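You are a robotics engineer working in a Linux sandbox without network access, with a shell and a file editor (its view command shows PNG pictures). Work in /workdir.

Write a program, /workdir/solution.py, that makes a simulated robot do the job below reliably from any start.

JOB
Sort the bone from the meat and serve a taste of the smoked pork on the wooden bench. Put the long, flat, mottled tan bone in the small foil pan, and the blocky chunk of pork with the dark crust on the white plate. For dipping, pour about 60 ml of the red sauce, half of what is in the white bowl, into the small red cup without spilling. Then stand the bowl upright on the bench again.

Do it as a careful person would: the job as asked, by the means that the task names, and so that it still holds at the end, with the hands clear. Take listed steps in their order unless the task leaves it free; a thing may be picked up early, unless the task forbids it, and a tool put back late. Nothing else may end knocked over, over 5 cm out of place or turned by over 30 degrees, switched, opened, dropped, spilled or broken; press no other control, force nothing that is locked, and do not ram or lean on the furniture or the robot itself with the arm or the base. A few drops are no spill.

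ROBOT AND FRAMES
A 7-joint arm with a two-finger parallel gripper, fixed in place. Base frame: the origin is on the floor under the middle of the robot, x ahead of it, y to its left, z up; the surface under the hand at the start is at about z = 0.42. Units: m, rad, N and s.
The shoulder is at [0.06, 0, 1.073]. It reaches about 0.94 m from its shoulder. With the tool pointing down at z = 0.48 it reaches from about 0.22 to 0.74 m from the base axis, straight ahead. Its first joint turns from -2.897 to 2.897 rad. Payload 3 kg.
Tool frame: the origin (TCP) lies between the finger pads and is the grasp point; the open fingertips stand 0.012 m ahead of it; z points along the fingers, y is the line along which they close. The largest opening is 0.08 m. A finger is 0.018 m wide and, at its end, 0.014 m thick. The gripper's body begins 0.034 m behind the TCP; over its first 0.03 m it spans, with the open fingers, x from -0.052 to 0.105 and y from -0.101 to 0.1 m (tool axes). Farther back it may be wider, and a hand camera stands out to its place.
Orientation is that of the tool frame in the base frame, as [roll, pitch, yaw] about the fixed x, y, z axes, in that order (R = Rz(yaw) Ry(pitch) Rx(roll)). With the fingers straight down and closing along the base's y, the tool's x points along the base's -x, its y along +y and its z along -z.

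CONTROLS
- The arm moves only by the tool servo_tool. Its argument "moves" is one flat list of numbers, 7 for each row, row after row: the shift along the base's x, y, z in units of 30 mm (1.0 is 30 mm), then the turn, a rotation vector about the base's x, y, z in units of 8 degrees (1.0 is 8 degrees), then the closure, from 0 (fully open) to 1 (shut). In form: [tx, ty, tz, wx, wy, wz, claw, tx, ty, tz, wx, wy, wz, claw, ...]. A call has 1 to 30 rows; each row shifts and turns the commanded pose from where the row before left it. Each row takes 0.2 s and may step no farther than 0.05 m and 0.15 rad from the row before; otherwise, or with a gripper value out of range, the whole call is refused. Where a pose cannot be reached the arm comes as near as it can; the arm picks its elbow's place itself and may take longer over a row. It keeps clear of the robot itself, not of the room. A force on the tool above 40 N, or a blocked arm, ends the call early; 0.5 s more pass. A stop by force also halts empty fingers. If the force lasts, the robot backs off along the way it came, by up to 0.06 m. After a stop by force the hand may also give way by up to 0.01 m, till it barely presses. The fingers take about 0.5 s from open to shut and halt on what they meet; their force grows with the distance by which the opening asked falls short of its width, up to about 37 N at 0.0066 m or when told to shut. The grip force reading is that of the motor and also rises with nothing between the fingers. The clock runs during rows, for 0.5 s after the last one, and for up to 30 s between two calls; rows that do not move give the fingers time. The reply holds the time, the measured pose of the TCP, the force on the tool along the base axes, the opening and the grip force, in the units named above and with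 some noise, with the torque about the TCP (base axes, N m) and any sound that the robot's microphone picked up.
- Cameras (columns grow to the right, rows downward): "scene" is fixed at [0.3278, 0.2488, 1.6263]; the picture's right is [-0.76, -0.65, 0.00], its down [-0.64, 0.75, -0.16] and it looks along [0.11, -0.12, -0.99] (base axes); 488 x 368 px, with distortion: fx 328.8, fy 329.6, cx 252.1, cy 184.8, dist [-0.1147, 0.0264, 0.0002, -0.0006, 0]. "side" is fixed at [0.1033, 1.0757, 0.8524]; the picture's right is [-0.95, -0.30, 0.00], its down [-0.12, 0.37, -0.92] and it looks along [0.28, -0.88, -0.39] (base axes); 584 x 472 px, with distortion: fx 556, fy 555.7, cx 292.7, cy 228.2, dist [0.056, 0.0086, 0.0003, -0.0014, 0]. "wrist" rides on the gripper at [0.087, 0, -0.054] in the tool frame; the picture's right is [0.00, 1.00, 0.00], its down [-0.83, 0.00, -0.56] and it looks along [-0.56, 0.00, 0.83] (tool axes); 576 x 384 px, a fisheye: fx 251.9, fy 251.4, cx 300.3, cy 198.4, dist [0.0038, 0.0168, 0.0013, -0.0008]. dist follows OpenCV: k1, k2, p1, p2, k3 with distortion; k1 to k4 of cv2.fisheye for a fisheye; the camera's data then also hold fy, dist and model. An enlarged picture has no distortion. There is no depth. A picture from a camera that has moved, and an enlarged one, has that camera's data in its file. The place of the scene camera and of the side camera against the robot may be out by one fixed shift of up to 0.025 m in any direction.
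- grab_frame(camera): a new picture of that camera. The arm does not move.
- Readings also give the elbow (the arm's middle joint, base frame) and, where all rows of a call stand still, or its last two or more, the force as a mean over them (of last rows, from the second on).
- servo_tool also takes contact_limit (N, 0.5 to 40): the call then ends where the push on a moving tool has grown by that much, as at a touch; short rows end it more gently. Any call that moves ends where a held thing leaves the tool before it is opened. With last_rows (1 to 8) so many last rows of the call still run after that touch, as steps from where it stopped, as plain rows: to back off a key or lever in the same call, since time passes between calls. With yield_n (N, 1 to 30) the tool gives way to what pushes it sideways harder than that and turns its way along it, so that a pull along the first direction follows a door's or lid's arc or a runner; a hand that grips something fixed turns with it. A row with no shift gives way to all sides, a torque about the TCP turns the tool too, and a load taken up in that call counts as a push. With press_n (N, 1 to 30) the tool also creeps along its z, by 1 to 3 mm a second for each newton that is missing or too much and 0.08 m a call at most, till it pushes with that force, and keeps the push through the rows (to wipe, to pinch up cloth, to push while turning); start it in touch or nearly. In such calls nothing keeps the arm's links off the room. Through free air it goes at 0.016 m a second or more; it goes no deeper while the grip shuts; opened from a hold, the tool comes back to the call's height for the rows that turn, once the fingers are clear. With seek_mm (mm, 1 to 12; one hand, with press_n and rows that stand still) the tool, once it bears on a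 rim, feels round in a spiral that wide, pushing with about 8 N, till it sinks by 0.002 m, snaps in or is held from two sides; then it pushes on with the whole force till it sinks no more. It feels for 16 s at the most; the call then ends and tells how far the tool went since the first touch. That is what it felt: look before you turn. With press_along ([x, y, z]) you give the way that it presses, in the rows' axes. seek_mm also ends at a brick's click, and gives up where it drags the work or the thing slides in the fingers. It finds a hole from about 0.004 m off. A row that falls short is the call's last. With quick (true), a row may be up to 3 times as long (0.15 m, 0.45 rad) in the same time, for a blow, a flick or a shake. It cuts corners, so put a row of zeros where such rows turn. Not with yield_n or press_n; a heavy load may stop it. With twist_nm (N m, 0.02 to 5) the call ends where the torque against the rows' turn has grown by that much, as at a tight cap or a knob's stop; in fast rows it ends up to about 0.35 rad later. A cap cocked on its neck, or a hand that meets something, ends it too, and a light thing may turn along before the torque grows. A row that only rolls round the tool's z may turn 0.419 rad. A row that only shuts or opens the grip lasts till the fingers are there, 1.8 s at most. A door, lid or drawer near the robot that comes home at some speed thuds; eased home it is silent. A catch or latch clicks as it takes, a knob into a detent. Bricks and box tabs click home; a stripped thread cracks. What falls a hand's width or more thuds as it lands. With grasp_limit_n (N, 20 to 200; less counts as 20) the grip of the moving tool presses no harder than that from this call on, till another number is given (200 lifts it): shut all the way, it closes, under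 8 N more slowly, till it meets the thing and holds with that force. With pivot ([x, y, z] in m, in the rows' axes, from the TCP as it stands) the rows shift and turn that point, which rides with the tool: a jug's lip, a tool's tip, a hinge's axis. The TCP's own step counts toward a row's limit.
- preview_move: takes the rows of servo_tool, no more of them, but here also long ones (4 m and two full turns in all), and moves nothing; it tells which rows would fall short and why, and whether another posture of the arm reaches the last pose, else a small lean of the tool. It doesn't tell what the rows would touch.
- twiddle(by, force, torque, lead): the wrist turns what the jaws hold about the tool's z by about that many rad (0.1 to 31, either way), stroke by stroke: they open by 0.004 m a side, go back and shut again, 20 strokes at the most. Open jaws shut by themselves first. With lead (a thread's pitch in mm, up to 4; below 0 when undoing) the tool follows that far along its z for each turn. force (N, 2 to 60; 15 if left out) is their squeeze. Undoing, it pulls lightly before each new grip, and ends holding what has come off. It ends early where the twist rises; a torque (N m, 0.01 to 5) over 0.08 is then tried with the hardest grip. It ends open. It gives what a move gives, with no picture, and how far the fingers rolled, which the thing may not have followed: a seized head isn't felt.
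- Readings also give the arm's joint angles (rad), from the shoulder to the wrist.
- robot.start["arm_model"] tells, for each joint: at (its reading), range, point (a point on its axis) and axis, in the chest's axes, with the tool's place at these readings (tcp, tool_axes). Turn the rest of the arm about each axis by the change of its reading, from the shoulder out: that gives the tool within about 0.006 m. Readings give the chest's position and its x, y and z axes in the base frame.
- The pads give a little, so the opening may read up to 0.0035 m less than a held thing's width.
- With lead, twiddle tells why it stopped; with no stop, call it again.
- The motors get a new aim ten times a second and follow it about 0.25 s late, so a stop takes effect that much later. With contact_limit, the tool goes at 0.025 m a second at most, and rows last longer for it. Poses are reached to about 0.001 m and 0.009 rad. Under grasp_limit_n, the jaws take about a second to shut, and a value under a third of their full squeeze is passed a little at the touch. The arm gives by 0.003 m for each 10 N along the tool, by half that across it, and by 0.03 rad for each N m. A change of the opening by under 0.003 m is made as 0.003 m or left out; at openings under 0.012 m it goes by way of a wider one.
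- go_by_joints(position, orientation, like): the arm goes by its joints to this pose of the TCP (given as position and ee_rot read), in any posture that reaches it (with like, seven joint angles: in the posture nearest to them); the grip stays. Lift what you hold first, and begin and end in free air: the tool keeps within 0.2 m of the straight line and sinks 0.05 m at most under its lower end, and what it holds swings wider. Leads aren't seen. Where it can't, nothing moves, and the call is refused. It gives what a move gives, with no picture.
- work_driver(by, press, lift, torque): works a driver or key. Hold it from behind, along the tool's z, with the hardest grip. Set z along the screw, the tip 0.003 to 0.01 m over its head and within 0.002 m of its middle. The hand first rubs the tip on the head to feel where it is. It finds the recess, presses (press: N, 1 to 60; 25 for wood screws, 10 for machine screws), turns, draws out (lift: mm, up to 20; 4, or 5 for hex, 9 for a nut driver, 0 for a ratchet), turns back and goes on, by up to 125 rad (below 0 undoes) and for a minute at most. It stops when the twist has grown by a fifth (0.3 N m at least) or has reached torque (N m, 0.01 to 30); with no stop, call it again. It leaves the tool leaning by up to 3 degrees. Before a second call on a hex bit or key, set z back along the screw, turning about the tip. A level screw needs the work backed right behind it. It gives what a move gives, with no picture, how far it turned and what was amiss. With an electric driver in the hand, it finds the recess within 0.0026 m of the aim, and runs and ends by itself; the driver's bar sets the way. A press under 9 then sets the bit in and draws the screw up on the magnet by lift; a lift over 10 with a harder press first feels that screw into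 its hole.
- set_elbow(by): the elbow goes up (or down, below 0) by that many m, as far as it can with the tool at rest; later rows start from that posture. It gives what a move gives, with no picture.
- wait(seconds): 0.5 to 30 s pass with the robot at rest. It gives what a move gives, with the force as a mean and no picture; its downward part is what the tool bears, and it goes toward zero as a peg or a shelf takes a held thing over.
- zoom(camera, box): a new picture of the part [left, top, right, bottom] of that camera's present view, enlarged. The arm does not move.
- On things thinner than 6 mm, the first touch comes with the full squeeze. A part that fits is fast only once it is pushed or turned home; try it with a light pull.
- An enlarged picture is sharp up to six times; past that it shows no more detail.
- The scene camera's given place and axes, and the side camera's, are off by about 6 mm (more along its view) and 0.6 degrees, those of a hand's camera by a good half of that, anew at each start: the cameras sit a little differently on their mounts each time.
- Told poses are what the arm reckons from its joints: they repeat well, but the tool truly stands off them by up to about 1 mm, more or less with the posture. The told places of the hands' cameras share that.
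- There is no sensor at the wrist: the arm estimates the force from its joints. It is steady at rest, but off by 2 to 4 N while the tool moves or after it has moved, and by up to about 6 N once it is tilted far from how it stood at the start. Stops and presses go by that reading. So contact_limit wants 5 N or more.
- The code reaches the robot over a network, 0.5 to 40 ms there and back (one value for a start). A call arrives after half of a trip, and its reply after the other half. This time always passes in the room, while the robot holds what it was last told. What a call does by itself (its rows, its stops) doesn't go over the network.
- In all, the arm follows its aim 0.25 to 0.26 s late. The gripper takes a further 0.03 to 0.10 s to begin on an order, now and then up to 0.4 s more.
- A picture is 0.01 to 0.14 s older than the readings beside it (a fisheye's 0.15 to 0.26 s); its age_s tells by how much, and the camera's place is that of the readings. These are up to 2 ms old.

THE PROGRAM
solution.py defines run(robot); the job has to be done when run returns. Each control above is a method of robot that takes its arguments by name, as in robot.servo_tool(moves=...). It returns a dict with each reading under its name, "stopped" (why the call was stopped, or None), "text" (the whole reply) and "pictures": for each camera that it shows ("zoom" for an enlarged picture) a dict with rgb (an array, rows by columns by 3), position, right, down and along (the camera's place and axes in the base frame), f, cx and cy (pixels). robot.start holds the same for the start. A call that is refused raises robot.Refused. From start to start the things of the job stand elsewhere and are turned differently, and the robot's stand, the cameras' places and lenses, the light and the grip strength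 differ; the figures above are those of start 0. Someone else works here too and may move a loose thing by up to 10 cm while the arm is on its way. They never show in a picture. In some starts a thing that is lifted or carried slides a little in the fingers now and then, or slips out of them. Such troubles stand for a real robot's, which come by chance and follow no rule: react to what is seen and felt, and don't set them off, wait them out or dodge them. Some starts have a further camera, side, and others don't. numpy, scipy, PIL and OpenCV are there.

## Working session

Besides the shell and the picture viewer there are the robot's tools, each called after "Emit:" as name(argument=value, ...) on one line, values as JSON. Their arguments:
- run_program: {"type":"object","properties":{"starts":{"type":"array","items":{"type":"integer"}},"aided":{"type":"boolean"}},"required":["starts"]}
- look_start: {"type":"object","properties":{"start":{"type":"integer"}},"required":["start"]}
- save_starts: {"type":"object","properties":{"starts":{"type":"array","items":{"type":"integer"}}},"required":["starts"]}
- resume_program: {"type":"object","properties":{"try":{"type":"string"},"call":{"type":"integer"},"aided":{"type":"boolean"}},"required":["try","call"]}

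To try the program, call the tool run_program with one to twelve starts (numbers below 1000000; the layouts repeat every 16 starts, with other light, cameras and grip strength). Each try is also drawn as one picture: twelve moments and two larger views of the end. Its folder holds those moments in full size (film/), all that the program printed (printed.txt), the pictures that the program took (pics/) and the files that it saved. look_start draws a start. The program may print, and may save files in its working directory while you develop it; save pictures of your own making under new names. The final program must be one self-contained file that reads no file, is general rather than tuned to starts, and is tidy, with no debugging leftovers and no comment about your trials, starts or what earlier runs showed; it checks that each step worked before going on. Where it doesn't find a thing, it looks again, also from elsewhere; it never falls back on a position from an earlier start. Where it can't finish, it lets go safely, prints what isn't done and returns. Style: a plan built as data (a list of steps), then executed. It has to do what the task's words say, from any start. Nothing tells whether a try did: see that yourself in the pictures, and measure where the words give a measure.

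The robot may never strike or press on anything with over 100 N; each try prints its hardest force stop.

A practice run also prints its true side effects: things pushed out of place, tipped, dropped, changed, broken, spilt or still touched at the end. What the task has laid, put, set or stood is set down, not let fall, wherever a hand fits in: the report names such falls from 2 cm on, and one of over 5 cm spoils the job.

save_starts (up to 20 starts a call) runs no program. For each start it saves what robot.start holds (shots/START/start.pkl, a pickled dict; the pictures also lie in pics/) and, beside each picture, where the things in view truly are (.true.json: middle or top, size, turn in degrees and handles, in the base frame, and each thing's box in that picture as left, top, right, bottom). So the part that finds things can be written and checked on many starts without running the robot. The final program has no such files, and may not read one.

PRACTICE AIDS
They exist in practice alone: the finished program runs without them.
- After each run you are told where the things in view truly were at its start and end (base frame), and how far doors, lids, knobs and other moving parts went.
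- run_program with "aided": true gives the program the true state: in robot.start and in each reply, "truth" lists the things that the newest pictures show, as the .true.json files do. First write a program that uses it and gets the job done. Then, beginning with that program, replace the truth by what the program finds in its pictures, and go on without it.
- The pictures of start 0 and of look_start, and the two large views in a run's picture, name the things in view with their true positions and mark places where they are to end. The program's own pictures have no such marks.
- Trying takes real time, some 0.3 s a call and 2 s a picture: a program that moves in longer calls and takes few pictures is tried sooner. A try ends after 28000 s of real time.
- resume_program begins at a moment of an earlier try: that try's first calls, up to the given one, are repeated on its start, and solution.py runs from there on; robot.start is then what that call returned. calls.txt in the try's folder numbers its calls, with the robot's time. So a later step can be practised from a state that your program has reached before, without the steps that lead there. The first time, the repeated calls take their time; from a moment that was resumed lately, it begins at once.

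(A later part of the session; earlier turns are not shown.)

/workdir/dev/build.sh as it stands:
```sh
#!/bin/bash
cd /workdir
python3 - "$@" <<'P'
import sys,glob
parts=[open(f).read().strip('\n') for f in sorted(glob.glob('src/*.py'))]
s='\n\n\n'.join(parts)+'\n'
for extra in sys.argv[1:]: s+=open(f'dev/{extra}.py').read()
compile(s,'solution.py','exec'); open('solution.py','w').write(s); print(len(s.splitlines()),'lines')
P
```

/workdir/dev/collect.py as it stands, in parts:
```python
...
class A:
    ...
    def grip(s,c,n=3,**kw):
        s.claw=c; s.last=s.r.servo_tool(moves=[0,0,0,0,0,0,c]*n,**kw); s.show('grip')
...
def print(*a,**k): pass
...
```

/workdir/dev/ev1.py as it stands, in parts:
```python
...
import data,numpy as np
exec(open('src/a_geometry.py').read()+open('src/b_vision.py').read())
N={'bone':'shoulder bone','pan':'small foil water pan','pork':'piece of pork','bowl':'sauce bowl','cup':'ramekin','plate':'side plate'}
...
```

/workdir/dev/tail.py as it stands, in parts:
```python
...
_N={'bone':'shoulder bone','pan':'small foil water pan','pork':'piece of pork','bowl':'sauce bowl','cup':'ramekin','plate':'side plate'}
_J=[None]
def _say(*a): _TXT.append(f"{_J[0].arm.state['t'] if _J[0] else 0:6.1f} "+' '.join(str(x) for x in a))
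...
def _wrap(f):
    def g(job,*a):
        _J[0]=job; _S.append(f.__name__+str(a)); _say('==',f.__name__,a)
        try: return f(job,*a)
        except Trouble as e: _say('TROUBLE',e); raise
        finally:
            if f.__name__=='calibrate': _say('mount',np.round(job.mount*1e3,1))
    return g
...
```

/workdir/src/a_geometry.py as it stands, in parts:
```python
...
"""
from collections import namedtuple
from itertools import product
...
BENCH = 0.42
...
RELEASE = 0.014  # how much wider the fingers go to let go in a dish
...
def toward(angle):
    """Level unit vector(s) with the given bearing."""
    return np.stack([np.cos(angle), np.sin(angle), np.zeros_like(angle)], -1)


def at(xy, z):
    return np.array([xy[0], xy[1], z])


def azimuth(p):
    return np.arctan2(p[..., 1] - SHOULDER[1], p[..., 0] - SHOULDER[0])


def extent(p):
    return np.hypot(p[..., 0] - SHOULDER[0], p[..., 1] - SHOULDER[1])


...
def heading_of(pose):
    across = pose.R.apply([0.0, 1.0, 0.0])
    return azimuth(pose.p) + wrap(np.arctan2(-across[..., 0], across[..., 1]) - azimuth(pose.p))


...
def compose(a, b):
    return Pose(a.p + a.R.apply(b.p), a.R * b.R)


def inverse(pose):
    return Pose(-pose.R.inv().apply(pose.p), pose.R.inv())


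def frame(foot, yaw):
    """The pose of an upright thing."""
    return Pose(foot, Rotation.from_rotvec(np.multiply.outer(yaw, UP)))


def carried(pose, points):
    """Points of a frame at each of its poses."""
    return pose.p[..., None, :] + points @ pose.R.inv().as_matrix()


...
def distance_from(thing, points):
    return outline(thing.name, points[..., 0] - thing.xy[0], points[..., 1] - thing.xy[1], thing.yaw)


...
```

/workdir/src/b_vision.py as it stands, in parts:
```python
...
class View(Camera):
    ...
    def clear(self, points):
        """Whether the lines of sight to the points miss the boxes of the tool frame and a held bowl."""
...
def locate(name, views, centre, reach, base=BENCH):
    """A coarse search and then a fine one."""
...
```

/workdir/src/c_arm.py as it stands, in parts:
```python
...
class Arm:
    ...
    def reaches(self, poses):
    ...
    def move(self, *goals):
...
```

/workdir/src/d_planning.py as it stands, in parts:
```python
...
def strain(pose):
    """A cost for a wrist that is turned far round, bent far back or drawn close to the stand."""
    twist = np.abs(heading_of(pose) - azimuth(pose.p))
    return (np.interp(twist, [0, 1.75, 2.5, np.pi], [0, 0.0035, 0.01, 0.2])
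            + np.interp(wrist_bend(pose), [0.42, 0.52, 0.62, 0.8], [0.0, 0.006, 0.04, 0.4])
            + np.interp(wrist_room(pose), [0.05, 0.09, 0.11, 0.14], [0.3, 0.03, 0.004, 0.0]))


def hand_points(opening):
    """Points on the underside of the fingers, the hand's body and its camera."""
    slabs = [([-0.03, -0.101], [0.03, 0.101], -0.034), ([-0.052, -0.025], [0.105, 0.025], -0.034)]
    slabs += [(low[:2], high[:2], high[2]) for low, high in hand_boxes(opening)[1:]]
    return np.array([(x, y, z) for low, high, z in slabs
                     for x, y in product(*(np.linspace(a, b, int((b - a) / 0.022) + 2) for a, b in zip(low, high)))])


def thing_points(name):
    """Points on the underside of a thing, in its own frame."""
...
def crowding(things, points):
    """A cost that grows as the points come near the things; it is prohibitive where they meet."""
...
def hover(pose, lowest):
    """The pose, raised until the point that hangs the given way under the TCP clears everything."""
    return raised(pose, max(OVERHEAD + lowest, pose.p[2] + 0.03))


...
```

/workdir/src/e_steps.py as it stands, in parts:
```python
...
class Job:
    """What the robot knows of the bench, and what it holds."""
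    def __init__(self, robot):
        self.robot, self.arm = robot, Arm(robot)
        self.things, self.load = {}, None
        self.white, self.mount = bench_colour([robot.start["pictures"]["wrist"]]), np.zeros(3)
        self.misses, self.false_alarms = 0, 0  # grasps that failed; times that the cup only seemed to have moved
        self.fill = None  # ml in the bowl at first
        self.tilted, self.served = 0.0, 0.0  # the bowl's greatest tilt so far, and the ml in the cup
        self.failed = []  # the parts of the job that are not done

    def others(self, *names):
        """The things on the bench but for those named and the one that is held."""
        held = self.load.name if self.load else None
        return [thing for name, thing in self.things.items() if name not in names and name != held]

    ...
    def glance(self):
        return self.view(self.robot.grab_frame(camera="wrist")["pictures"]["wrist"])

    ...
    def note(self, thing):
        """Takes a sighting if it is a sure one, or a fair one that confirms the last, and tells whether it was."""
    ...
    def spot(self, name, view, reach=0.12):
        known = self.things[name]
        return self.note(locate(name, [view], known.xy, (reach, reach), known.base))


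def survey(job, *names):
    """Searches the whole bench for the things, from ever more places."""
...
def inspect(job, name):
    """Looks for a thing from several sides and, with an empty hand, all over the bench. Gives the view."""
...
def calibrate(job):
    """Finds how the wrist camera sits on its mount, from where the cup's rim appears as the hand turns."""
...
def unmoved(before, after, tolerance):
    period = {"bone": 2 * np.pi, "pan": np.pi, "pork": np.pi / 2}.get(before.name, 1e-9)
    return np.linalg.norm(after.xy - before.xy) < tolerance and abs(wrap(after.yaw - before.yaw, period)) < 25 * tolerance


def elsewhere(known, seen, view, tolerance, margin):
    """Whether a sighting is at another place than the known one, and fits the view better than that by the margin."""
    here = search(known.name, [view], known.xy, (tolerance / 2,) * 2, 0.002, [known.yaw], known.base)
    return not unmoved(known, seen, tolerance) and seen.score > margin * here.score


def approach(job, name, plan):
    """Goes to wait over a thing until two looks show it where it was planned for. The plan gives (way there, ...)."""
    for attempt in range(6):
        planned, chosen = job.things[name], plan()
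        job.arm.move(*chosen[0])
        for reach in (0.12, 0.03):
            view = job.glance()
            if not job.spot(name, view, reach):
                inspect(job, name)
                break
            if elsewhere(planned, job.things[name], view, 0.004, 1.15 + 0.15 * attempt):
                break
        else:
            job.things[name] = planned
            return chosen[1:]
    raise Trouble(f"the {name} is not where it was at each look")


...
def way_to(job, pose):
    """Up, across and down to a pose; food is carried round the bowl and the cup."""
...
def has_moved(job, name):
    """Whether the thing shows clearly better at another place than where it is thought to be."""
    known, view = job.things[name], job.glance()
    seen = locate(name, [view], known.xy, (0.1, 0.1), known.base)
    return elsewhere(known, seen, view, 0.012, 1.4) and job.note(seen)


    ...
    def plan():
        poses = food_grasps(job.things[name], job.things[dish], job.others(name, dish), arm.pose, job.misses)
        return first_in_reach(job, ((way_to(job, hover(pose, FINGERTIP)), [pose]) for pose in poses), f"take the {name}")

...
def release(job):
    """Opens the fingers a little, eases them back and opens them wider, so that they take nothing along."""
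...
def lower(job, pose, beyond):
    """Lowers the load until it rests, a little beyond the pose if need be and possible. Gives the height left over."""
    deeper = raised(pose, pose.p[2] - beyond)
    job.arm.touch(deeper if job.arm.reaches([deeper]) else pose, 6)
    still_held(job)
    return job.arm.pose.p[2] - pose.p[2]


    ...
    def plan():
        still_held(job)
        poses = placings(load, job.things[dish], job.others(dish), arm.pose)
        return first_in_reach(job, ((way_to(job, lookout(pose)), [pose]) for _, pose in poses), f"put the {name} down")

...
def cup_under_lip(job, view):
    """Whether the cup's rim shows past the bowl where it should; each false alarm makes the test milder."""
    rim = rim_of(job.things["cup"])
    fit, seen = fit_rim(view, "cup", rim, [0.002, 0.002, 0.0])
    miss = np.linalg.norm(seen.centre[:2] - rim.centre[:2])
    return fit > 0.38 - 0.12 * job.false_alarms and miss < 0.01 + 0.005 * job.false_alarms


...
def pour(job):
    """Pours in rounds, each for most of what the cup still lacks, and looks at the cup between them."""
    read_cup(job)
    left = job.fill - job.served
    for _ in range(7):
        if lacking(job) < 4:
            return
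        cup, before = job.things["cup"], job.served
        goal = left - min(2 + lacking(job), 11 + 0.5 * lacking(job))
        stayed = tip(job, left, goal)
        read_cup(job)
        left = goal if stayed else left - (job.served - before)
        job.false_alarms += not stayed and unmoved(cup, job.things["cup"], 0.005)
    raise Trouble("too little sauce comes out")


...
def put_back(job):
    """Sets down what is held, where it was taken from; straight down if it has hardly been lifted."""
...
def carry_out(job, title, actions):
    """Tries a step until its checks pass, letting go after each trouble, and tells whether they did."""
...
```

View /workdir/view/a.png

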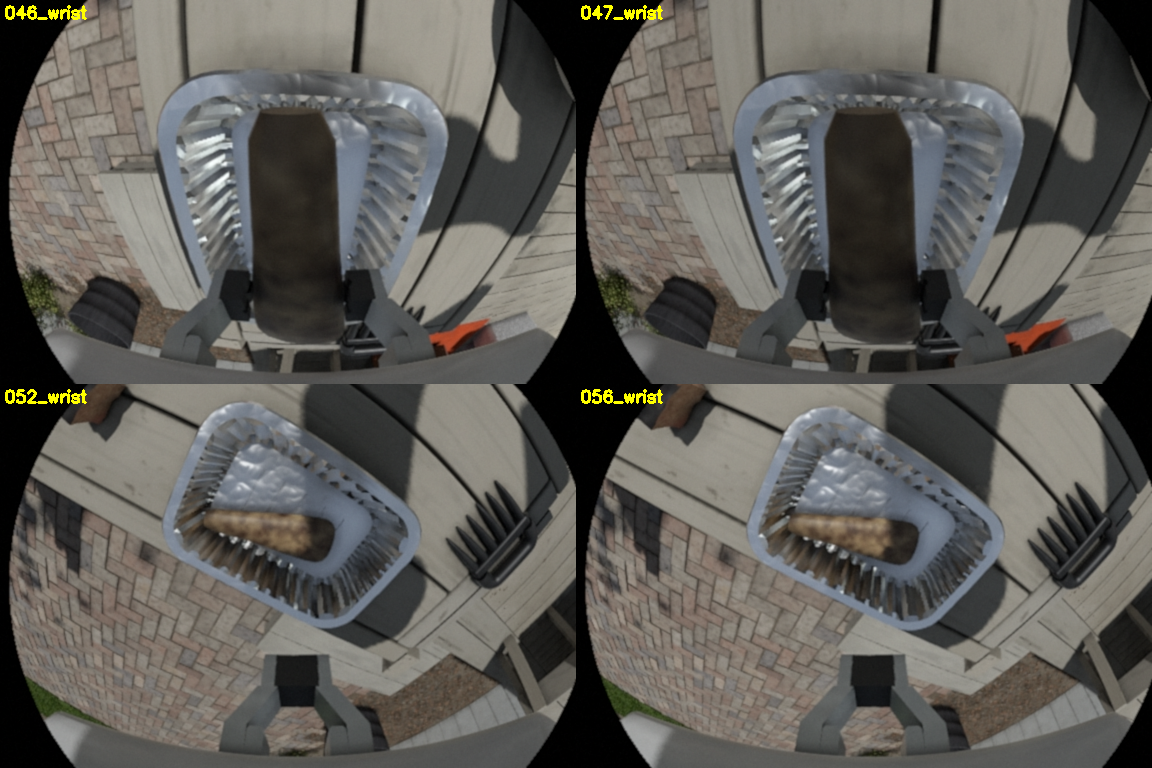

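```bash
cd /workdir; python3 - <<'E'
import re
p='src/e_steps.py'; s=open(p).read()
def rep(a,b):
    global s
    assert s.count(a)==1,(a,s.count(a)); s=s.replace(a,b)
rep('''        self.misses, self.false_alarms = 0, 0  # grasps that failed; times that the cup only seemed to have moved
''','''        self.misses, self.alarms = 0, Counter()  # grasps that failed; how often each thing seemed to have moved
''')
rep('''    """Whether the thing shows clearly better at another place than where it is thought to be."""
    known, view = job.things[name], job.glance()
    seen = locate(name, [view], known.xy, (0.1, 0.1), known.base)
    return elsewhere(known, seen, view, 0.012, 1.4) and job.note(seen)
''','''    """Whether the thing shows clearly better at another place than its known one; each alarm makes the test milder."""
    known, view = job.things[name], job.glance()
    seen = locate(name, [view], known.xy, (0.1, 0.1), known.base)
    seen = seen._replace(score=seen.score / 1.5 ** job.alarms[name])
    moved = elsewhere(known, seen, view, 0.012, 1.4) and job.note(seen)
    job.alarms[name] += moved
    return moved
''')
rep('''    return fit > 0.38 - 0.12 * job.false_alarms and miss < 0.01 + 0.005 * job.false_alarms''',
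    '''    return fit > 0.38 - 0.12 * job.alarms["cup"] and miss < 0.01 + 0.005 * job.alarms["cup"]''')
rep('''        job.false_alarms += not stayed''','''        job.alarms["cup"] += not stayed''')
rep('''    for attempt in range(6):
        planned, chosen = job.things[name], plan()
        job.arm.move(*chosen[0])
        for reach in (0.12, 0.03):
            view = job.glance()
            if not job.spot(name, view, reach):
                inspect(job, name)
                break
            if elsewhere(planned, job.things[name], view, 0.004, 1.15 + 0.15 * attempt):
                break
''','''    hidden = False  # it stands where it did, but doesn't show from the waiting place
    for attempt in range(6):
        planned, chosen = job.things[name], plan()
        job.arm.move(*chosen[0])
        for reach in (0.12, 0.03):
            view = job.glance()
            if not job.spot(name, view, reach) and not hidden:
                inspect(job, name)
                hidden = unmoved(planned, job.things[name], 0.006)
                break
            if elsewhere(planned, job.things[name], view, 0.004, 1.15 + 0.15 * attempt):
                break
''')
open(p,'w').write(s)
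p='src/a_geometry.py'; s=open(p).read()
rep('from collections import namedtuple','from collections import Counter, namedtuple')
open(p,'w').write(s)
E
cat > dev/exp_crowd.py <<'E'

# ======== experiment: lay the food close to a neighbour, then pick it up again
def _crowd(job,name,rng):
    arm,load=job.arm,job.load
    bench=[t for t in _T.values() if 'bench' in t['name']][0]
    claw=[t for t in _T.values() if t['name'] not in _N.values() and 'bench' not in t['name']]
    for _ in range(3000):
        nb=job.things[rng.choice(['bowl','bowl','cup','pan','plate'])]
        xy=nb.xy+rng.uniform(0.07,0.2)*toward(rng.uniform(0,2*np.pi))[:2]
        if abs(xy[0]-bench.get('top',bench.get('centre'))[0])>0.15-(0.03 if name=='bone' else 0) or not 0.33<extent(xy)<0.64: continue
        if any(np.linalg.norm(xy-t['centre'][:2])<0.17 for t in claw): continue
        yaw=azimuth(xy)+rng.uniform(-2,2)-heading_of(inverse(load.grip))
        lying=frame(at(xy,BENCH),yaw); body=carried(lying,thing_points(name))
        gap=distance_from(nb,body).min()
        if not 0.012<gap<0.028 or min(distance_from(t,body).min() for t in job.others())<0.012: continue
        pose=compose(lying,inverse(load.grip))
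        if crowding(job.others(),carried(pose,hand_points(load.gap+RELEASE)))>0.04 or strain(pose)>0.02: continue
        way=way_to(job,hover(pose,load.grip.p[2]))
        if not arm.reaches(way+[pose]): continue
        arm.move(*way); lower(job,pose,0.002); release(job)
        job.things[name]=job.things[name]._replace(xy=xy+rng.uniform(-.04,.04,2),base=BENCH)
        _say('CROWD',name,nb.name,round(gap*1e3),np.round(xy,3)); return
    _say('no crowded spot'); put_back(job)
def _exp(robot):
    job=Job(robot); _J[0]=job
    survey(job); calibrate(job)
    rng=np.random.default_rng(int(abs(robot.start['pictures']['wrist']['f'])*1000))
    for name in ('pork','bone'):
        for k in range(7 if name=='pork' else 5):
            job.alarms.clear(); job.misses=0; _say('== round',name,k)
            if not carry_out(job,f'{name} {k}',[(_wrap(pick_up),name),(_wrap(lambda job,name:_crowd(job,name,rng)),name)]): print('FAILED',name,k); break
_run=_exp
E
dev/build.sh tail exp_crowd; python3 - <<'E'
import pickle,glob
L=pickle.load(open('/workdir/runs/058_start124/log.pkl','rb'))
for k,t in L[-1]['truth'].items(): print(t)
E
```

```text
1432 lines
{'name': 'shoulder bone', 'centre': [0.592, 0.117, 0.43], 'size': [0.136, 0.05, 0.014], 'yaw': 2.0, 'tilt': 5, 'foot_top_z': [0.418, 0.442]}
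{'name': 'small foil water pan', 'centre': [0.59, 0.118, 0.445], 'size': [0.22, 0.16, 0.05], 'yaw': -7.0, 'tilt': 0, 'foot_top_z': [0.42, 0.47]}
{'name': 'piece of pork', 'centre': [0.438, -0.484, 0.453], 'size': [0.055, 0.055, 0.054], 'yaw': -142.0, 'tilt': 0, 'foot_top_z': [0.426, 0.48]}
{'name': 'side plate', 'centre': [0.44, -0.484, 0.43], 'size': [0.2, 0.197, 0.02], 'yaw': 76.0, 'tilt': 0, 'foot_top_z': [0.42, 0.44]}
{'name': 'sauce bowl', 'centre': [0.466, -0.15, 0.451], 'size': [0.15, 0.146, 0.061], 'yaw': 176.0, 'tilt': 0, 'foot_top_z': [0.42, 0.481]}
{'name': 'ramekin', 'centre': [0.402, -0.294, 0.443], 'size': [0.09, 0.088, 0.046], 'yaw': -79.0, 'tilt': 0, 'foot_top_z': [0.42, 0.466]}
{'name': 'right deck bench', 'top': [0.54, -0.15, 0.42], 'size': [1.0, 0.32], 'yaw': -90.0}
{'name': 'meat claw', 'centre': [0.5, 0.34, 0.431], 'size': [0.132, 0.126, 0.031], 'yaw': -90.0, 'tilt': 0, 'foot_top_z': [0.416, 0.446], 'handles': [[0.5, 0.388, 0.431]]}
```

```bash
cd /workdir; sed -i "s/>0.15-(0.03 if name=='bone' else 0) or/>0.12-(0.03 if name=='bone' else 0) or abs(xy[1]-bench['top'][1])>0.42 or/" dev/exp_crowd.py; dev/build.sh tail exp_crowd
```

```text
1432 lines
```

Emit:
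run_program(starts=[112,115,118,121,124,126], aided=true)

```text
start 112: the program ran to its end; ended at 722 s after 358 calls; force stops 0; side effects: none; picture: runs/059_start112/film.png
truly, at the start (base frame, m): shoulder bone middle [0.347, 0.209, 0.426], turned 2.0 degrees; small foil water pan middle [0.603, 0.352, 0.445], turned -119.0 degrees; piece of pork middle [0.59, 0.064, 0.447], turned -133.0 degrees; side plate middle [0.579, -0.309, 0.43], turned 96.0 degrees; sauce bowl middle [0.428, 0.021, 0.451], turned -75.0 degrees; ramekin middle [0.336, -0.188, 0.443], turned -35.0 degrees; right deck bench top [0.49, 0.15, 0.42], turned -90.0 degrees
truly, at the end (base frame, m): shoulder bone middle [0.435, 0.304, 0.426], turned 141.0 degrees; small foil water pan middle [0.603, 0.352, 0.445], turned -119.0 degrees; piece of pork middle [0.525, 0.099, 0.447], turned 127.0 degrees; side plate middle [0.579, -0.309, 0.43], turned 96.0 degrees; sauce bowl middle [0.428, 0.021, 0.451], turned -75.0 degrees; ramekin middle [0.336, -0.188, 0.443], turned -35.0 degrees; right deck bench top [0.49, 0.15, 0.42], turned -90.0 degrees; meat claw middle [0.45, 0.583, 0.431], turned -90.0 degrees
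Trying to pork 3: the fingers did not close on the pork.
Trying to pork 6: the pork has moved.

start 115: the program ran to its end; ended at 655 s after 316 calls; force stops 0; side effects: none; picture: runs/059_start115/film.png
truly, at the start (base frame, m): shoulder bone middle [0.462, 0.315, 0.426], turned -165.0 degrees; small foil water pan middle [0.661, 0.305, 0.445], turned -85.0 degrees; piece of pork middle [0.63, 0.021, 0.447], turned 51.0 degrees; side plate middle [0.573, -0.381, 0.43], turned 153.0 degrees; sauce bowl middle [0.441, 0.143, 0.451], turned -123.0 degrees; ramekin middle [0.508, -0.08, 0.443], turned 29.0 degrees; right deck bench top [0.54, -0.1, 0.42], turned -90.0 degrees; meat claw middle [0.5, 0.61, 0.431], turned -90.0 degrees
truly, at the end (base frame, m): shoulder bone middle [0.612, -0.206, 0.426], turned -100.0 degrees; small foil water pan middle [0.661, 0.305, 0.445], turned -85.0 degrees; piece of pork middle [0.43, -0.433, 0.447], turned -142.0 degrees; side plate middle [0.573, -0.381, 0.43], turned 153.0 degrees; sauce bowl middle [0.441, 0.143, 0.451], turned -123.0 degrees; ramekin middle [0.508, -0.08, 0.443], turned 29.0 degrees; right deck bench top [0.54, -0.1, 0.42], turned -90.0 degrees

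start 118: the program ran to its end; ended at 618 s after 301 calls; force stops 0; side effects: none; picture: runs/059_start118/film.png
truly, at the start (base frame, m): shoulder bone middle [0.38, 0.437, 0.426], turned 0.0 degrees; small foil water pan middle [0.58, 0.437, 0.445], turned -90.0 degrees; piece of pork middle [0.623, 0.082, 0.447], turned 73.0 degrees; side plate middle [0.554, -0.351, 0.43], turned 2.0 degrees; sauce bowl middle [0.411, 0.159, 0.451], turned -49.0 degrees; ramekin middle [0.329, -0.067, 0.443], turned -100.0 degrees; right deck bench top [0.49, -0.15, 0.42], turned -90.0 degrees
truly, at the end (base frame, m): shoulder bone middle [0.413, -0.178, 0.426], turned -77.0 degrees; small foil water pan middle [0.58, 0.437, 0.445], turned -90.0 degrees; piece of pork middle [0.597, -0.202, 0.447], turned 94.0 degrees; side plate middle [0.554, -0.351, 0.43], turned 2.0 degrees; sauce bowl middle [0.411, 0.159, 0.451], turned -49.0 degrees; ramekin middle [0.329, -0.067, 0.443], turned -100.0 degrees; right deck bench top [0.49, -0.15, 0.42], turned -90.0 degrees

start 121: the program ran to its end; ended at 782 s after 394 calls; force stops 1, the hardest at 40 N; side effects: none; picture: runs/059_start121/film.png
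truly, at the start (base frame, m): shoulder bone middle [0.355, 0.303, 0.426], turned 13.0 degrees; small foil water pan middle [0.58, 0.368, 0.445], turned -90.0 degrees; piece of pork middle [0.623, 0.056, 0.447], turned 49.0 degrees; side plate middle [0.384, -0.342, 0.43], turned 31.0 degrees; sauce bowl middle [0.417, 0.145, 0.451], turned 72.0 degrees; ramekin middle [0.486, -0.051, 0.443], turned -125.0 degrees; right deck bench top [0.49, -0.15, 0.42], turned -90.0 degrees
truly, at the end (base frame, m): shoulder bone middle [0.431, -0.483, 0.426], turned -8.0 degrees; small foil water pan middle [0.58, 0.368, 0.445], turned -90.0 degrees; piece of pork middle [0.598, 0.203, 0.447], turned -141.0 degrees; side plate middle [0.384, -0.342, 0.43], turned 31.0 degrees; sauce bowl middle [0.417, 0.145, 0.451], turned 72.0 degrees; ramekin middle [0.486, -0.051, 0.443], turned -125.0 degrees; right deck bench top [0.49, -0.15, 0.42], turned -90.0 degrees
Trying to pork 0: the pork has moved.
Trying to pork 3: a move was stopped in row 6: the held thing left the tool.
While letting go: the pork slipped out of the fingers.
Trying to pork 4: a move was stopped in row 6: the held thing left the tool.
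While letting go: the pork slipped out of the fingers.
Trying to bone 1: the bone slipped out of the fingers.

start 124: the program ran to its end; ended at 780 s after 388 calls; force stops 0; side effects: none; picture: runs/059_start124/film.png
truly, at the start (base frame, m): shoulder bone middle [0.393, 0.121, 0.426], turned 123.0 degrees; small foil water pan middle [0.59, 0.118, 0.445], turned -7.0 degrees; piece of pork middle [0.629, -0.08, 0.447], turned -79.0 degrees; side plate middle [0.44, -0.484, 0.43], turned 76.0 degrees; sauce bowl middle [0.466, -0.149, 0.451], turned -177.0 degrees; ramekin middle [0.402, -0.294, 0.443], turned -79.0 degrees; right deck bench top [0.54, -0.15, 0.42], turned -90.0 degrees; meat claw middle [0.5, 0.34, 0.431], turned -90.0 degrees
truly, at the end (base frame, m): shoulder bone middle [0.453, 0.015, 0.426], turned -82.0 degrees; small foil water pan middle [0.59, 0.118, 0.445], turned -7.0 degrees; piece of pork middle [0.539, -0.379, 0.447], turned 56.0 degrees; side plate middle [0.44, -0.484, 0.43], turned 76.0 degrees; sauce bowl middle [0.466, -0.149, 0.451], turned -177.0 degrees; ramekin middle [0.402, -0.294, 0.443], turned -79.0 degrees; right deck bench top [0.54, -0.15, 0.42], turned -90.0 degrees; meat claw middle [0.5, 0.34, 0.431], turned -90.0 degrees
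Trying to pork 2: the pork has moved.
Trying to pork 3: the pork has moved.
Trying to bone 2: a move was stopped in row 6: the held thing left the tool.
While letting go: the bone slipped out of the fingers.

start 126: the program ran to its end; ended at 680 s after 320 calls; force stops 1, the hardest at 40 N; side effects: none; picture: runs/059_start126/film.png
truly, at the start (base frame, m): shoulder bone middle [0.38, 0.436, 0.426], turned 0.0 degrees; small foil water pan middle [0.623, 0.351, 0.445], turned -93.0 degrees; piece of pork middle [0.566, 0.142, 0.447], turned -117.0 degrees; side plate middle [0.539, -0.22, 0.43], turned -27.0 degrees; sauce bowl middle [0.359, 0.177, 0.451], turned -73.0 degrees; ramekin middle [0.58, 0.038, 0.443], turned 179.0 degrees; right deck bench top [0.49, -0.15, 0.42], turned -90.0 degrees
truly, at the end (base frame, m): shoulder bone middle [0.428, -0.365, 0.426], turned 9.0 degrees; small foil water pan middle [0.623, 0.351, 0.445], turned -93.0 degrees; piece of pork middle [0.534, 0.105, 0.447], turned 39.0 degrees; side plate middle [0.539, -0.22, 0.43], turned -27.0 degrees; sauce bowl middle [0.359, 0.177, 0.451], turned -73.0 degrees; ramekin middle [0.58, 0.038, 0.443], turned 179.0 degrees; right deck bench top [0.49, -0.15, 0.42], turned -90.0 degrees
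```

```bash
cd /workdir; awk '/== round pork 3/{f=1} /== round pork 4/{f=0} f' runs/059_start112/log.txt | cut -c1-150 | head -34; grep -c CROWD runs/059_start*/log.txt; for r in 112 121 124; do grep -B3 "TROUBLE the pork has moved" runs/059_start$r/log.txt | grep see | cut -c1-120; done; grep -h "see.*pork" runs/059_*/log.txt | awk '{e=$NF; split(e,a,"/"); if (a[1]>8 && $0 !~ /LOW/) print}' | head -30
```

```text
 188.5 == round pork 3
 188.5 == pick_up ('pork',)
   #95 t190.7 n8 p[0.3793, -0.2987, 0.6104] e[-3.14, -0.001, 2.388] F[1.1, 0.9, 0.4] gap0.0794 0.1  []
 190.7 see[29] pork r0.12 [ 0.375 -0.271] 32 s0.29 z0.610 err 4/+5
   #97 t193.8 n9 p[0.5781, -0.3165, 0.6099] e[-3.138, -0.002, 2.59] F[0.6, 0.6, 0.3] gap0.0794 0.2  []
 193.8 see[30] plate r0.12 [ 0.578 -0.31 ] 0 s0.78 z0.610 err 1
   #99 t196.8 n12 p[0.3357, -0.1874, 0.6095] e[3.14, 0.005, 2.55] F[2.1, -0.1, -0.2] gap0.0794 0.1  []
 196.8 see[31] cup r0.12 [ 0.335 -0.188] 0 s0.90 z0.610 err 1
   #102 t199.3 n6 p[0.3753, -0.2709, 0.5137] e[-3.14, -0.005, 2.126] F[1.9, 0.3, -0.9] gap0.0794 0.0  []
 199.3 see[32] pork r0.12 [ 0.372 -0.269] 22 s0.35 z0.514 err 2/-5
 199.3 see[33] pork r0.03 [ 0.373 -0.269] 24 s0.36 z0.514 err 2/-3
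   #105 t201.5 n2 p[0.3755, -0.2709, 0.5139] e[-3.14, -0.004, 2.126] F[1.9, 0.6, -0.9] gap0.0794 0.1  []
   #106 t206.5 n22 p[0.3754, -0.2709, 0.4524] e[3.137, 0.0, 2.126] F[1.9, -0.2, -0.9] gap0.0794 0.1  []
 206.5 see[34] pork r0.1 [ 0.358 -0.295] 90 s0.08 LOW z0.452 err 49/-28
   #108 t208.8 n5 p[0.3747, -0.2713, 0.4498] e[-3.14, -0.003, 2.134] F[1.4, 0.1, 0.1] gap0.0794 0.0  []
   #109 t212.5 n9 p[0.3748, -0.2712, 0.4499] e[-3.14, -0.003, 2.134] F[1.4, 0.1, 0.1] gap0.0 30.6  []
   #110 t214.4 n4 p[0.3748, -0.2712, 0.4499] e[-3.14, -0.003, 2.134] F[1.3, 0.1, 0.0] gap0.079 0.0  []
   #111 t215.8 n4 p[0.3759, -0.2702, 0.5137] e[-3.142, 0.0, 2.126] F[1.2, -0.6, 0.3] gap0.079 0.1  []
 215.8 TROUBLE the fingers did not close on the pork
 216.8 == pick_up ('pork',)
   #113 t218.8 n7 p[0.3743, -0.2711, 0.6102] e[-3.138, 0.007, 2.428] F[1.2, -0.4, 0.3] gap0.079 0.0  []
 218.8 see[35] pork r0.12 [ 0.378 -0.34 ] 26 s0.32 z0.610 err 2/-2
   #115 t221.0 n5 p[0.3784, -0.3402, 0.6102] e[3.138, -0.009, 2.33] F[1.5, -0.6, 1.1] gap0.079 0.1  []
 221.0 see[36] pork r0.12 [ 0.376 -0.341] 32 s0.31 z0.610 err 0/+4
   #117 t224.0 n9 p[0.5783, -0.3097, 0.6098] e[-3.14, 0.0, 2.594] F[0.1, -1.2, 0.8] gap0.079 0.0  []
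 224.0 see[37] plate r0.12 [ 0.578 -0.31 ] 0 s0.78 z0.610 err 1
   #119 t227.1 n12 p[0.3352, -0.1883, 0.6099] e[-3.14, 0.004, 2.543] F[2.0, 0.2, 0.0] gap0.079 0.0  []
 227.1 see[38] cup r0.12 [ 0.335 -0.188] 0 s0.89 z0.610 err 1
   #122 t229.9 n8 p[0.3761, -0.341, 0.5137] e[3.14, 0.0, 2.129] F[1.7, -0.7, -0.1] gap0.079 0.0  []
 229.9 see[39] pork r0.12 [ 0.378 -0.341] 26 s0.25 z0.514 err 2/-2
 229.9 see[40] pork r0.03 [ 0.378 -0.341] 26 s0.27 z0.514 err 2/-2
   #125 t232.3 n2 p[0.3761, -0.3408, 0.5138] e[3.14, 0.0, 2.131] F[1.6, -0.7, 0.0] gap0.079 0.1  []
   #126 t237.3 n22 p[0.3757, -0.3409, 0.4522] e[3.14, 0.0, 2.131] F[1.1, -0.5, -0.5] gap0.079 0.0  []
 237.3 see[41] pork r0.1 [ 0.378 -0.338] 24 s0.23 z0.452 err 4/-4
runs/059_start112/log.txt:12
runs/059_start115/log.txt:12
runs/059_start118/log.txt:12
runs/059_start121/log.txt:12
runs/059_start124/log.txt:11
runs/059_start126/log.txt:12
 393.7 see[60] pork r0.1 [0.49  0.171] 82 s0.19 z0.460 err 39/+26
  59.7 see[16] pork r0.1 [0.556 0.076] 72 s0.27 z0.461 err 24/+18
 150.9 see[28] pork r0.1 [ 0.606 -0.106] 24 s0.18 z0.460 err 18/+15
 222.3 see[40] pork r0.1 [ 0.568 -0.021] 48 s0.23 z0.461 err 46/-4
   7.9 see[2] pork r0.4 [0.594 0.056] 42 s0.63 z0.721 err 9/-5
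 393.7 see[60] pork r0.1 [0.49  0.171] 82 s0.19 z0.460 err 39/+26
 416.9 see[67] pork r0.1 [0.481 0.175] 82 s0.17 z0.460 err 40/+26
 338.2 see[49] pork r0.1 [0.545 0.211] 14 s0.23 z0.460 err 14/-28
  59.7 see[16] pork r0.1 [0.556 0.076] 72 s0.27 z0.461 err 24/+18
  80.0 see[22] pork r0.1 [0.552 0.078] 70 s0.29 z0.460 err 19/+16
 365.1 see[60] pork r0.12 [ 0.426 -0.104] 70 s0.33 z0.610 err 12/-4
 382.6 see[65] pork r0.1 [ 0.423 -0.125] 82 s0.17 z0.453 err 10/+8
 150.9 see[28] pork r0.1 [ 0.606 -0.106] 24 s0.18 z0.460 err 18/+15
 167.9 see[33] pork r0.1 [ 0.609 -0.108] 18 s0.17 z0.461 err 20/+9
 222.3 see[40] pork r0.1 [ 0.568 -0.021] 48 s0.23 z0.461 err 46/-4
 241.2 see[45] pork r0.12 [ 0.537 -0.044] 60 s0.30 z0.513 err 10/+8
 250.4 see[48] pork r0.1 [ 0.559 -0.029] 50 s0.21 z0.461 err 34/-2
 296.1 see[54] pork r0.12 [ 0.456 -0.018] 10 s0.17 z0.514 err 28/+17
 324.3 see[47] pork r0.1 [0.573 0.148] 4 s0.20 z0.452 err 15/+2
 362.0 see[51] pork r0.12 [0.49  0.159] 42 s0.61 z0.514 err 23/-2
```

```bash
cd /workdir; grep -h -B7 -A14 "296.1 see\[54\] pork r0.12" runs/059_*/log.txt | cut -c1-130; echo; grep -h -B5 -A12 "362.0 see\[51\] pork r0.12" runs/059_*/log.txt | cut -c1-130; grep -h "see.*bone" runs/059_*/log.txt | awk '{e=$NF; split(e,a,"/"); if ((a[1]>8 || a[2]>12 || a[2]<-12) && $0 !~ /LOW/) print}' | head -20
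```

```text
   #157 t285.3 n9 p[0.5903, 0.1155, 0.6098] e[-3.138, -0.005, -2.925] F[0.2, 1.4, 0.7] gap0.0795 0.1  []
 285.3 see[51] pan r0.12 [0.589 0.117] 174 s0.46 z0.610 err 1/+1
   #159 t289.0 n12 p[0.465, -0.1487, 0.6104] e[3.134, 0.0, 2.788] F[0.7, 1.8, 1.0] gap0.0795 0.1  []
 289.0 see[52] bowl r0.12 [ 0.466 -0.149] 0 s0.71 z0.610 err 0
   #161 t292.0 n12 p[0.3927, 0.1167, 0.6098] e[-3.14, 0.002, -2.805] F[1.0, 1.1, 0.7] gap0.0795 0.1  []
 292.0 see[53] bone r0.12 [0.392 0.117] 124 s0.86 z0.610 err 4/+1
   #164 t296.1 n12 p[0.4596, -0.0464, 0.5138] e[-3.141, -0.005, -1.82] F[0.9, 1.0, 0.7] gap0.0795 0.0  []
 296.1 see[54] pork r0.12 [ 0.456 -0.018] 10 s0.17 z0.514 err 28/+17
   #167 t303.9 n30 p[0.4564, -0.0174, 0.5142] e[-3.14, 0.003, 1.756] F[-0.1, 1.8, 0.6] gap0.0795 0.0  []
   #168 t304.8 n2 p[0.4553, -0.0175, 0.5142] e[-3.14, 0.002, 1.747] F[1.0, 1.4, 0.8] gap0.0795 0.1  []
 304.8 see[55] pork r0.12 [ 0.465 -0.042] 82 s0.34 z0.514 err 2/-1
   #171 t307.4 n5 p[0.4646, -0.0415, 0.5135] e[3.138, 0.0, 1.429] F[0.6, 0.4, 0.9] gap0.0795 0.0  []
 307.4 see[56] pork r0.12 [ 0.463 -0.042] -10 s0.25 z0.513 err 3/-3
 307.4 see[57] pork r0.03 [ 0.462 -0.042] 80 s0.31 z0.513 err 3/-3
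   #174 t309.6 n2 p[0.4646, -0.0415, 0.5135] e[3.138, 0.0, 1.429] F[0.6, 0.4, 0.9] gap0.0795 0.0  []
   #175 t313.9 n19 p[0.4648, -0.0416, 0.4604] e[3.138, 0.0, 1.429] F[0.0, 0.5, 0.8] gap0.0795 0.0  []
 313.9 see[58] pork r0.1 [ 0.466 -0.043] 84 s0.29 z0.460 err 2/+1
   #177 t316.3 n6 p[0.465, -0.0409, 0.4568] e[-3.14, 0.004, 1.436] F[-0.1, 1.0, 1.0] gap0.0795 0.1  []
   #178 t319.6 n9 p[0.4649, -0.0411, 0.4572] e[-3.138, 0.002, 1.436] F[0.7, 1.3, 0.3] gap0.052 18.6  []
   #179 t321.4 n6 p[0.4648, -0.0418, 0.539] e[-3.138, 0.002, 1.436] F[1.7, 1.8, -1.3] gap0.052 18.5  []
 321.4 == <lambda> ('pork',)
   #181 t322.9 n4 p[0.5091, -0.0268, 0.5398] e[-3.14, -0.004, 1.615] F[0.2, 1.0, -1.3] gap0.052 18.4  []

   #172 t355.4 n9 p[0.6216, 0.3503, 0.6103] e[3.138, 0.0, -2.59] F[0.0, -1.1, -1.1] gap0.0801 0.1  []
 355.4 see[49] pan r0.12 [0.622 0.351] 88 s0.58 z0.610 err 1/+1
   #174 t359.4 n13 p[0.3566, 0.1763, 0.6104] e[-3.139, 0.004, -2.599] F[-0.6, 0.1, -0.5] gap0.0801 0.1  []
 359.4 see[50] bowl r0.12 [0.357 0.177] 0 s0.68 z0.610 err 2
   #177 t362.0 n7 p[0.4815, 0.2146, 0.5137] e[-3.14, -0.002, -2.41] F[-1.6, 0.3, 0.1] gap0.0801 0.1  []
 362.0 see[51] pork r0.12 [0.49  0.159] 42 s0.61 z0.514 err 23/-2
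   #180 t367.8 n19 p[0.4902, 0.1589, 0.5134] e[3.138, 0.0, 2.304] F[-1.2, 0.5, -1.0] gap0.0801 0.0  []
 367.8 see[52] pork r0.12 [0.494 0.134] 38 s0.43 z0.513 err 3/-6
   #183 t370.1 n2 p[0.4944, 0.1341, 0.5141] e[3.138, 0.0, 2.232] F[-0.4, -0.4, -1.3] gap0.0801 0.1  []
 370.1 see[53] pork r0.12 [0.493 0.135] 42 s0.59 z0.514 err 3/-2
 370.1 see[54] pork r0.03 [0.493 0.135] 42 s0.61 z0.514 err 3/-2
   #186 t372.3 n2 p[0.4944, 0.1341, 0.5141] e[3.138, 0.0, 2.232] F[-0.5, -0.4, -1.3] gap0.0801 0.1  []
   #187 t376.8 n20 p[0.4953, 0.1336, 0.4608] e[-3.136, -0.003, 2.232] F[-0.7, -0.4, 0.5] gap0.0801 0.0  []
 376.8 see[55] pork r0.1 [0.494 0.135] 40 s0.31 z0.461 err 2/-4
   #189 t379.4 n7 p[0.4935, 0.1335, 0.4568] e[-3.14, 0.007, 2.241] F[-0.9, -0.3, 1.2] gap0.0801 0.1  []
   #190 t382.4 n9 p[0.4943, 0.1337, 0.4569] e[-3.14, 0.007, 2.241] F[-0.9, -0.2, 0.8] gap0.0535 19.1  []
   #191 t384.1 n6 p[0.4935, 0.1339, 0.5382] e[-3.14, 0.007, 2.241] F[-0.1, -0.8, -4.0] gap0.0535 18.8  []
 384.1 == <lambda> ('pork',)
 459.2 see[71] bone r0.1 [0.338 0.208] 2 s0.64 z0.435 err 9/+0
 576.7 see[85] bone r0.03 [ 0.497 -0.169] 88 s0.82 z0.514 err 9/+1
 585.6 see[86] bone r0.1 [ 0.497 -0.176] 86 s0.52 z0.435 err 16/-1
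 638.8 see[93] bone r0.1 [ 0.495 -0.143] 338 s0.53 z0.436 err 11/-1
 613.1 see[80] bone r0.12 [ 0.449 -0.204] 66 s0.78 z0.514 err 9/+0
 621.7 see[82] bone r0.1 [ 0.448 -0.204] 66 s0.63 z0.437 err 9/+0
  10.6 see[2] bone r0.4 [0.38  0.428] -2 s0.74 z0.720 err 9/-2
 390.9 see[54] bone r0.1 [0.368 0.437] 0 s0.66 z0.436 err 12/+0
 434.8 see[57] bone r0.12 [0.496 0.012] 86 s0.82 z0.514 err 9/+1
 443.8 see[59] bone r0.1 [0.496 0.005] 84 s0.58 z0.435 err 16/-1
 543.5 see[70] bone r0.1 [ 0.418 -0.21 ] 318 s0.66 z0.436 err 10/-1
 535.9 see[82] bone r0.1 [ 0.506 -0.269] 306 s0.69 z0.435 err 9/+0
 600.8 see[88] bone r0.1 [ 0.489 -0.266] 316 s0.72 z0.437 err 28/+1
 753.9 see[107] bone r0.1 [ 0.406 -0.189] 324 s0.56 z0.436 err 9/-2
 692.1 see[105] bone r0.1 [ 0.592 -0.067] 92 s0.64 z0.436 err 18/+0
 745.0 see[111] bone r0.1 [ 0.588 -0.06 ] 94 s0.74 z0.436 err 9/+0
 526.3 see[69] bone r0.12 [ 0.528 -0.055] 10 s0.79 z0.514 err 9/-1
 526.3 see[70] bone r0.03 [ 0.528 -0.055] 10 s0.79 z0.514 err 9/-1
 535.6 see[71] bone r0.1 [ 0.523 -0.056] 10 s0.48 z0.435 err 14/-1
```

```bash
cd /workdir; dev/build.sh; cp solution.py dev/solution_v3.py; grep -n "truth\|pickle\|open(\|false_alarms" solution.py; python3 -m pyflakes solution.py 2>&1 | head; awk 'length>125' solution.py | wc -l
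```

```text
1341 lines
python3.13: No module named pyflakes
0
```

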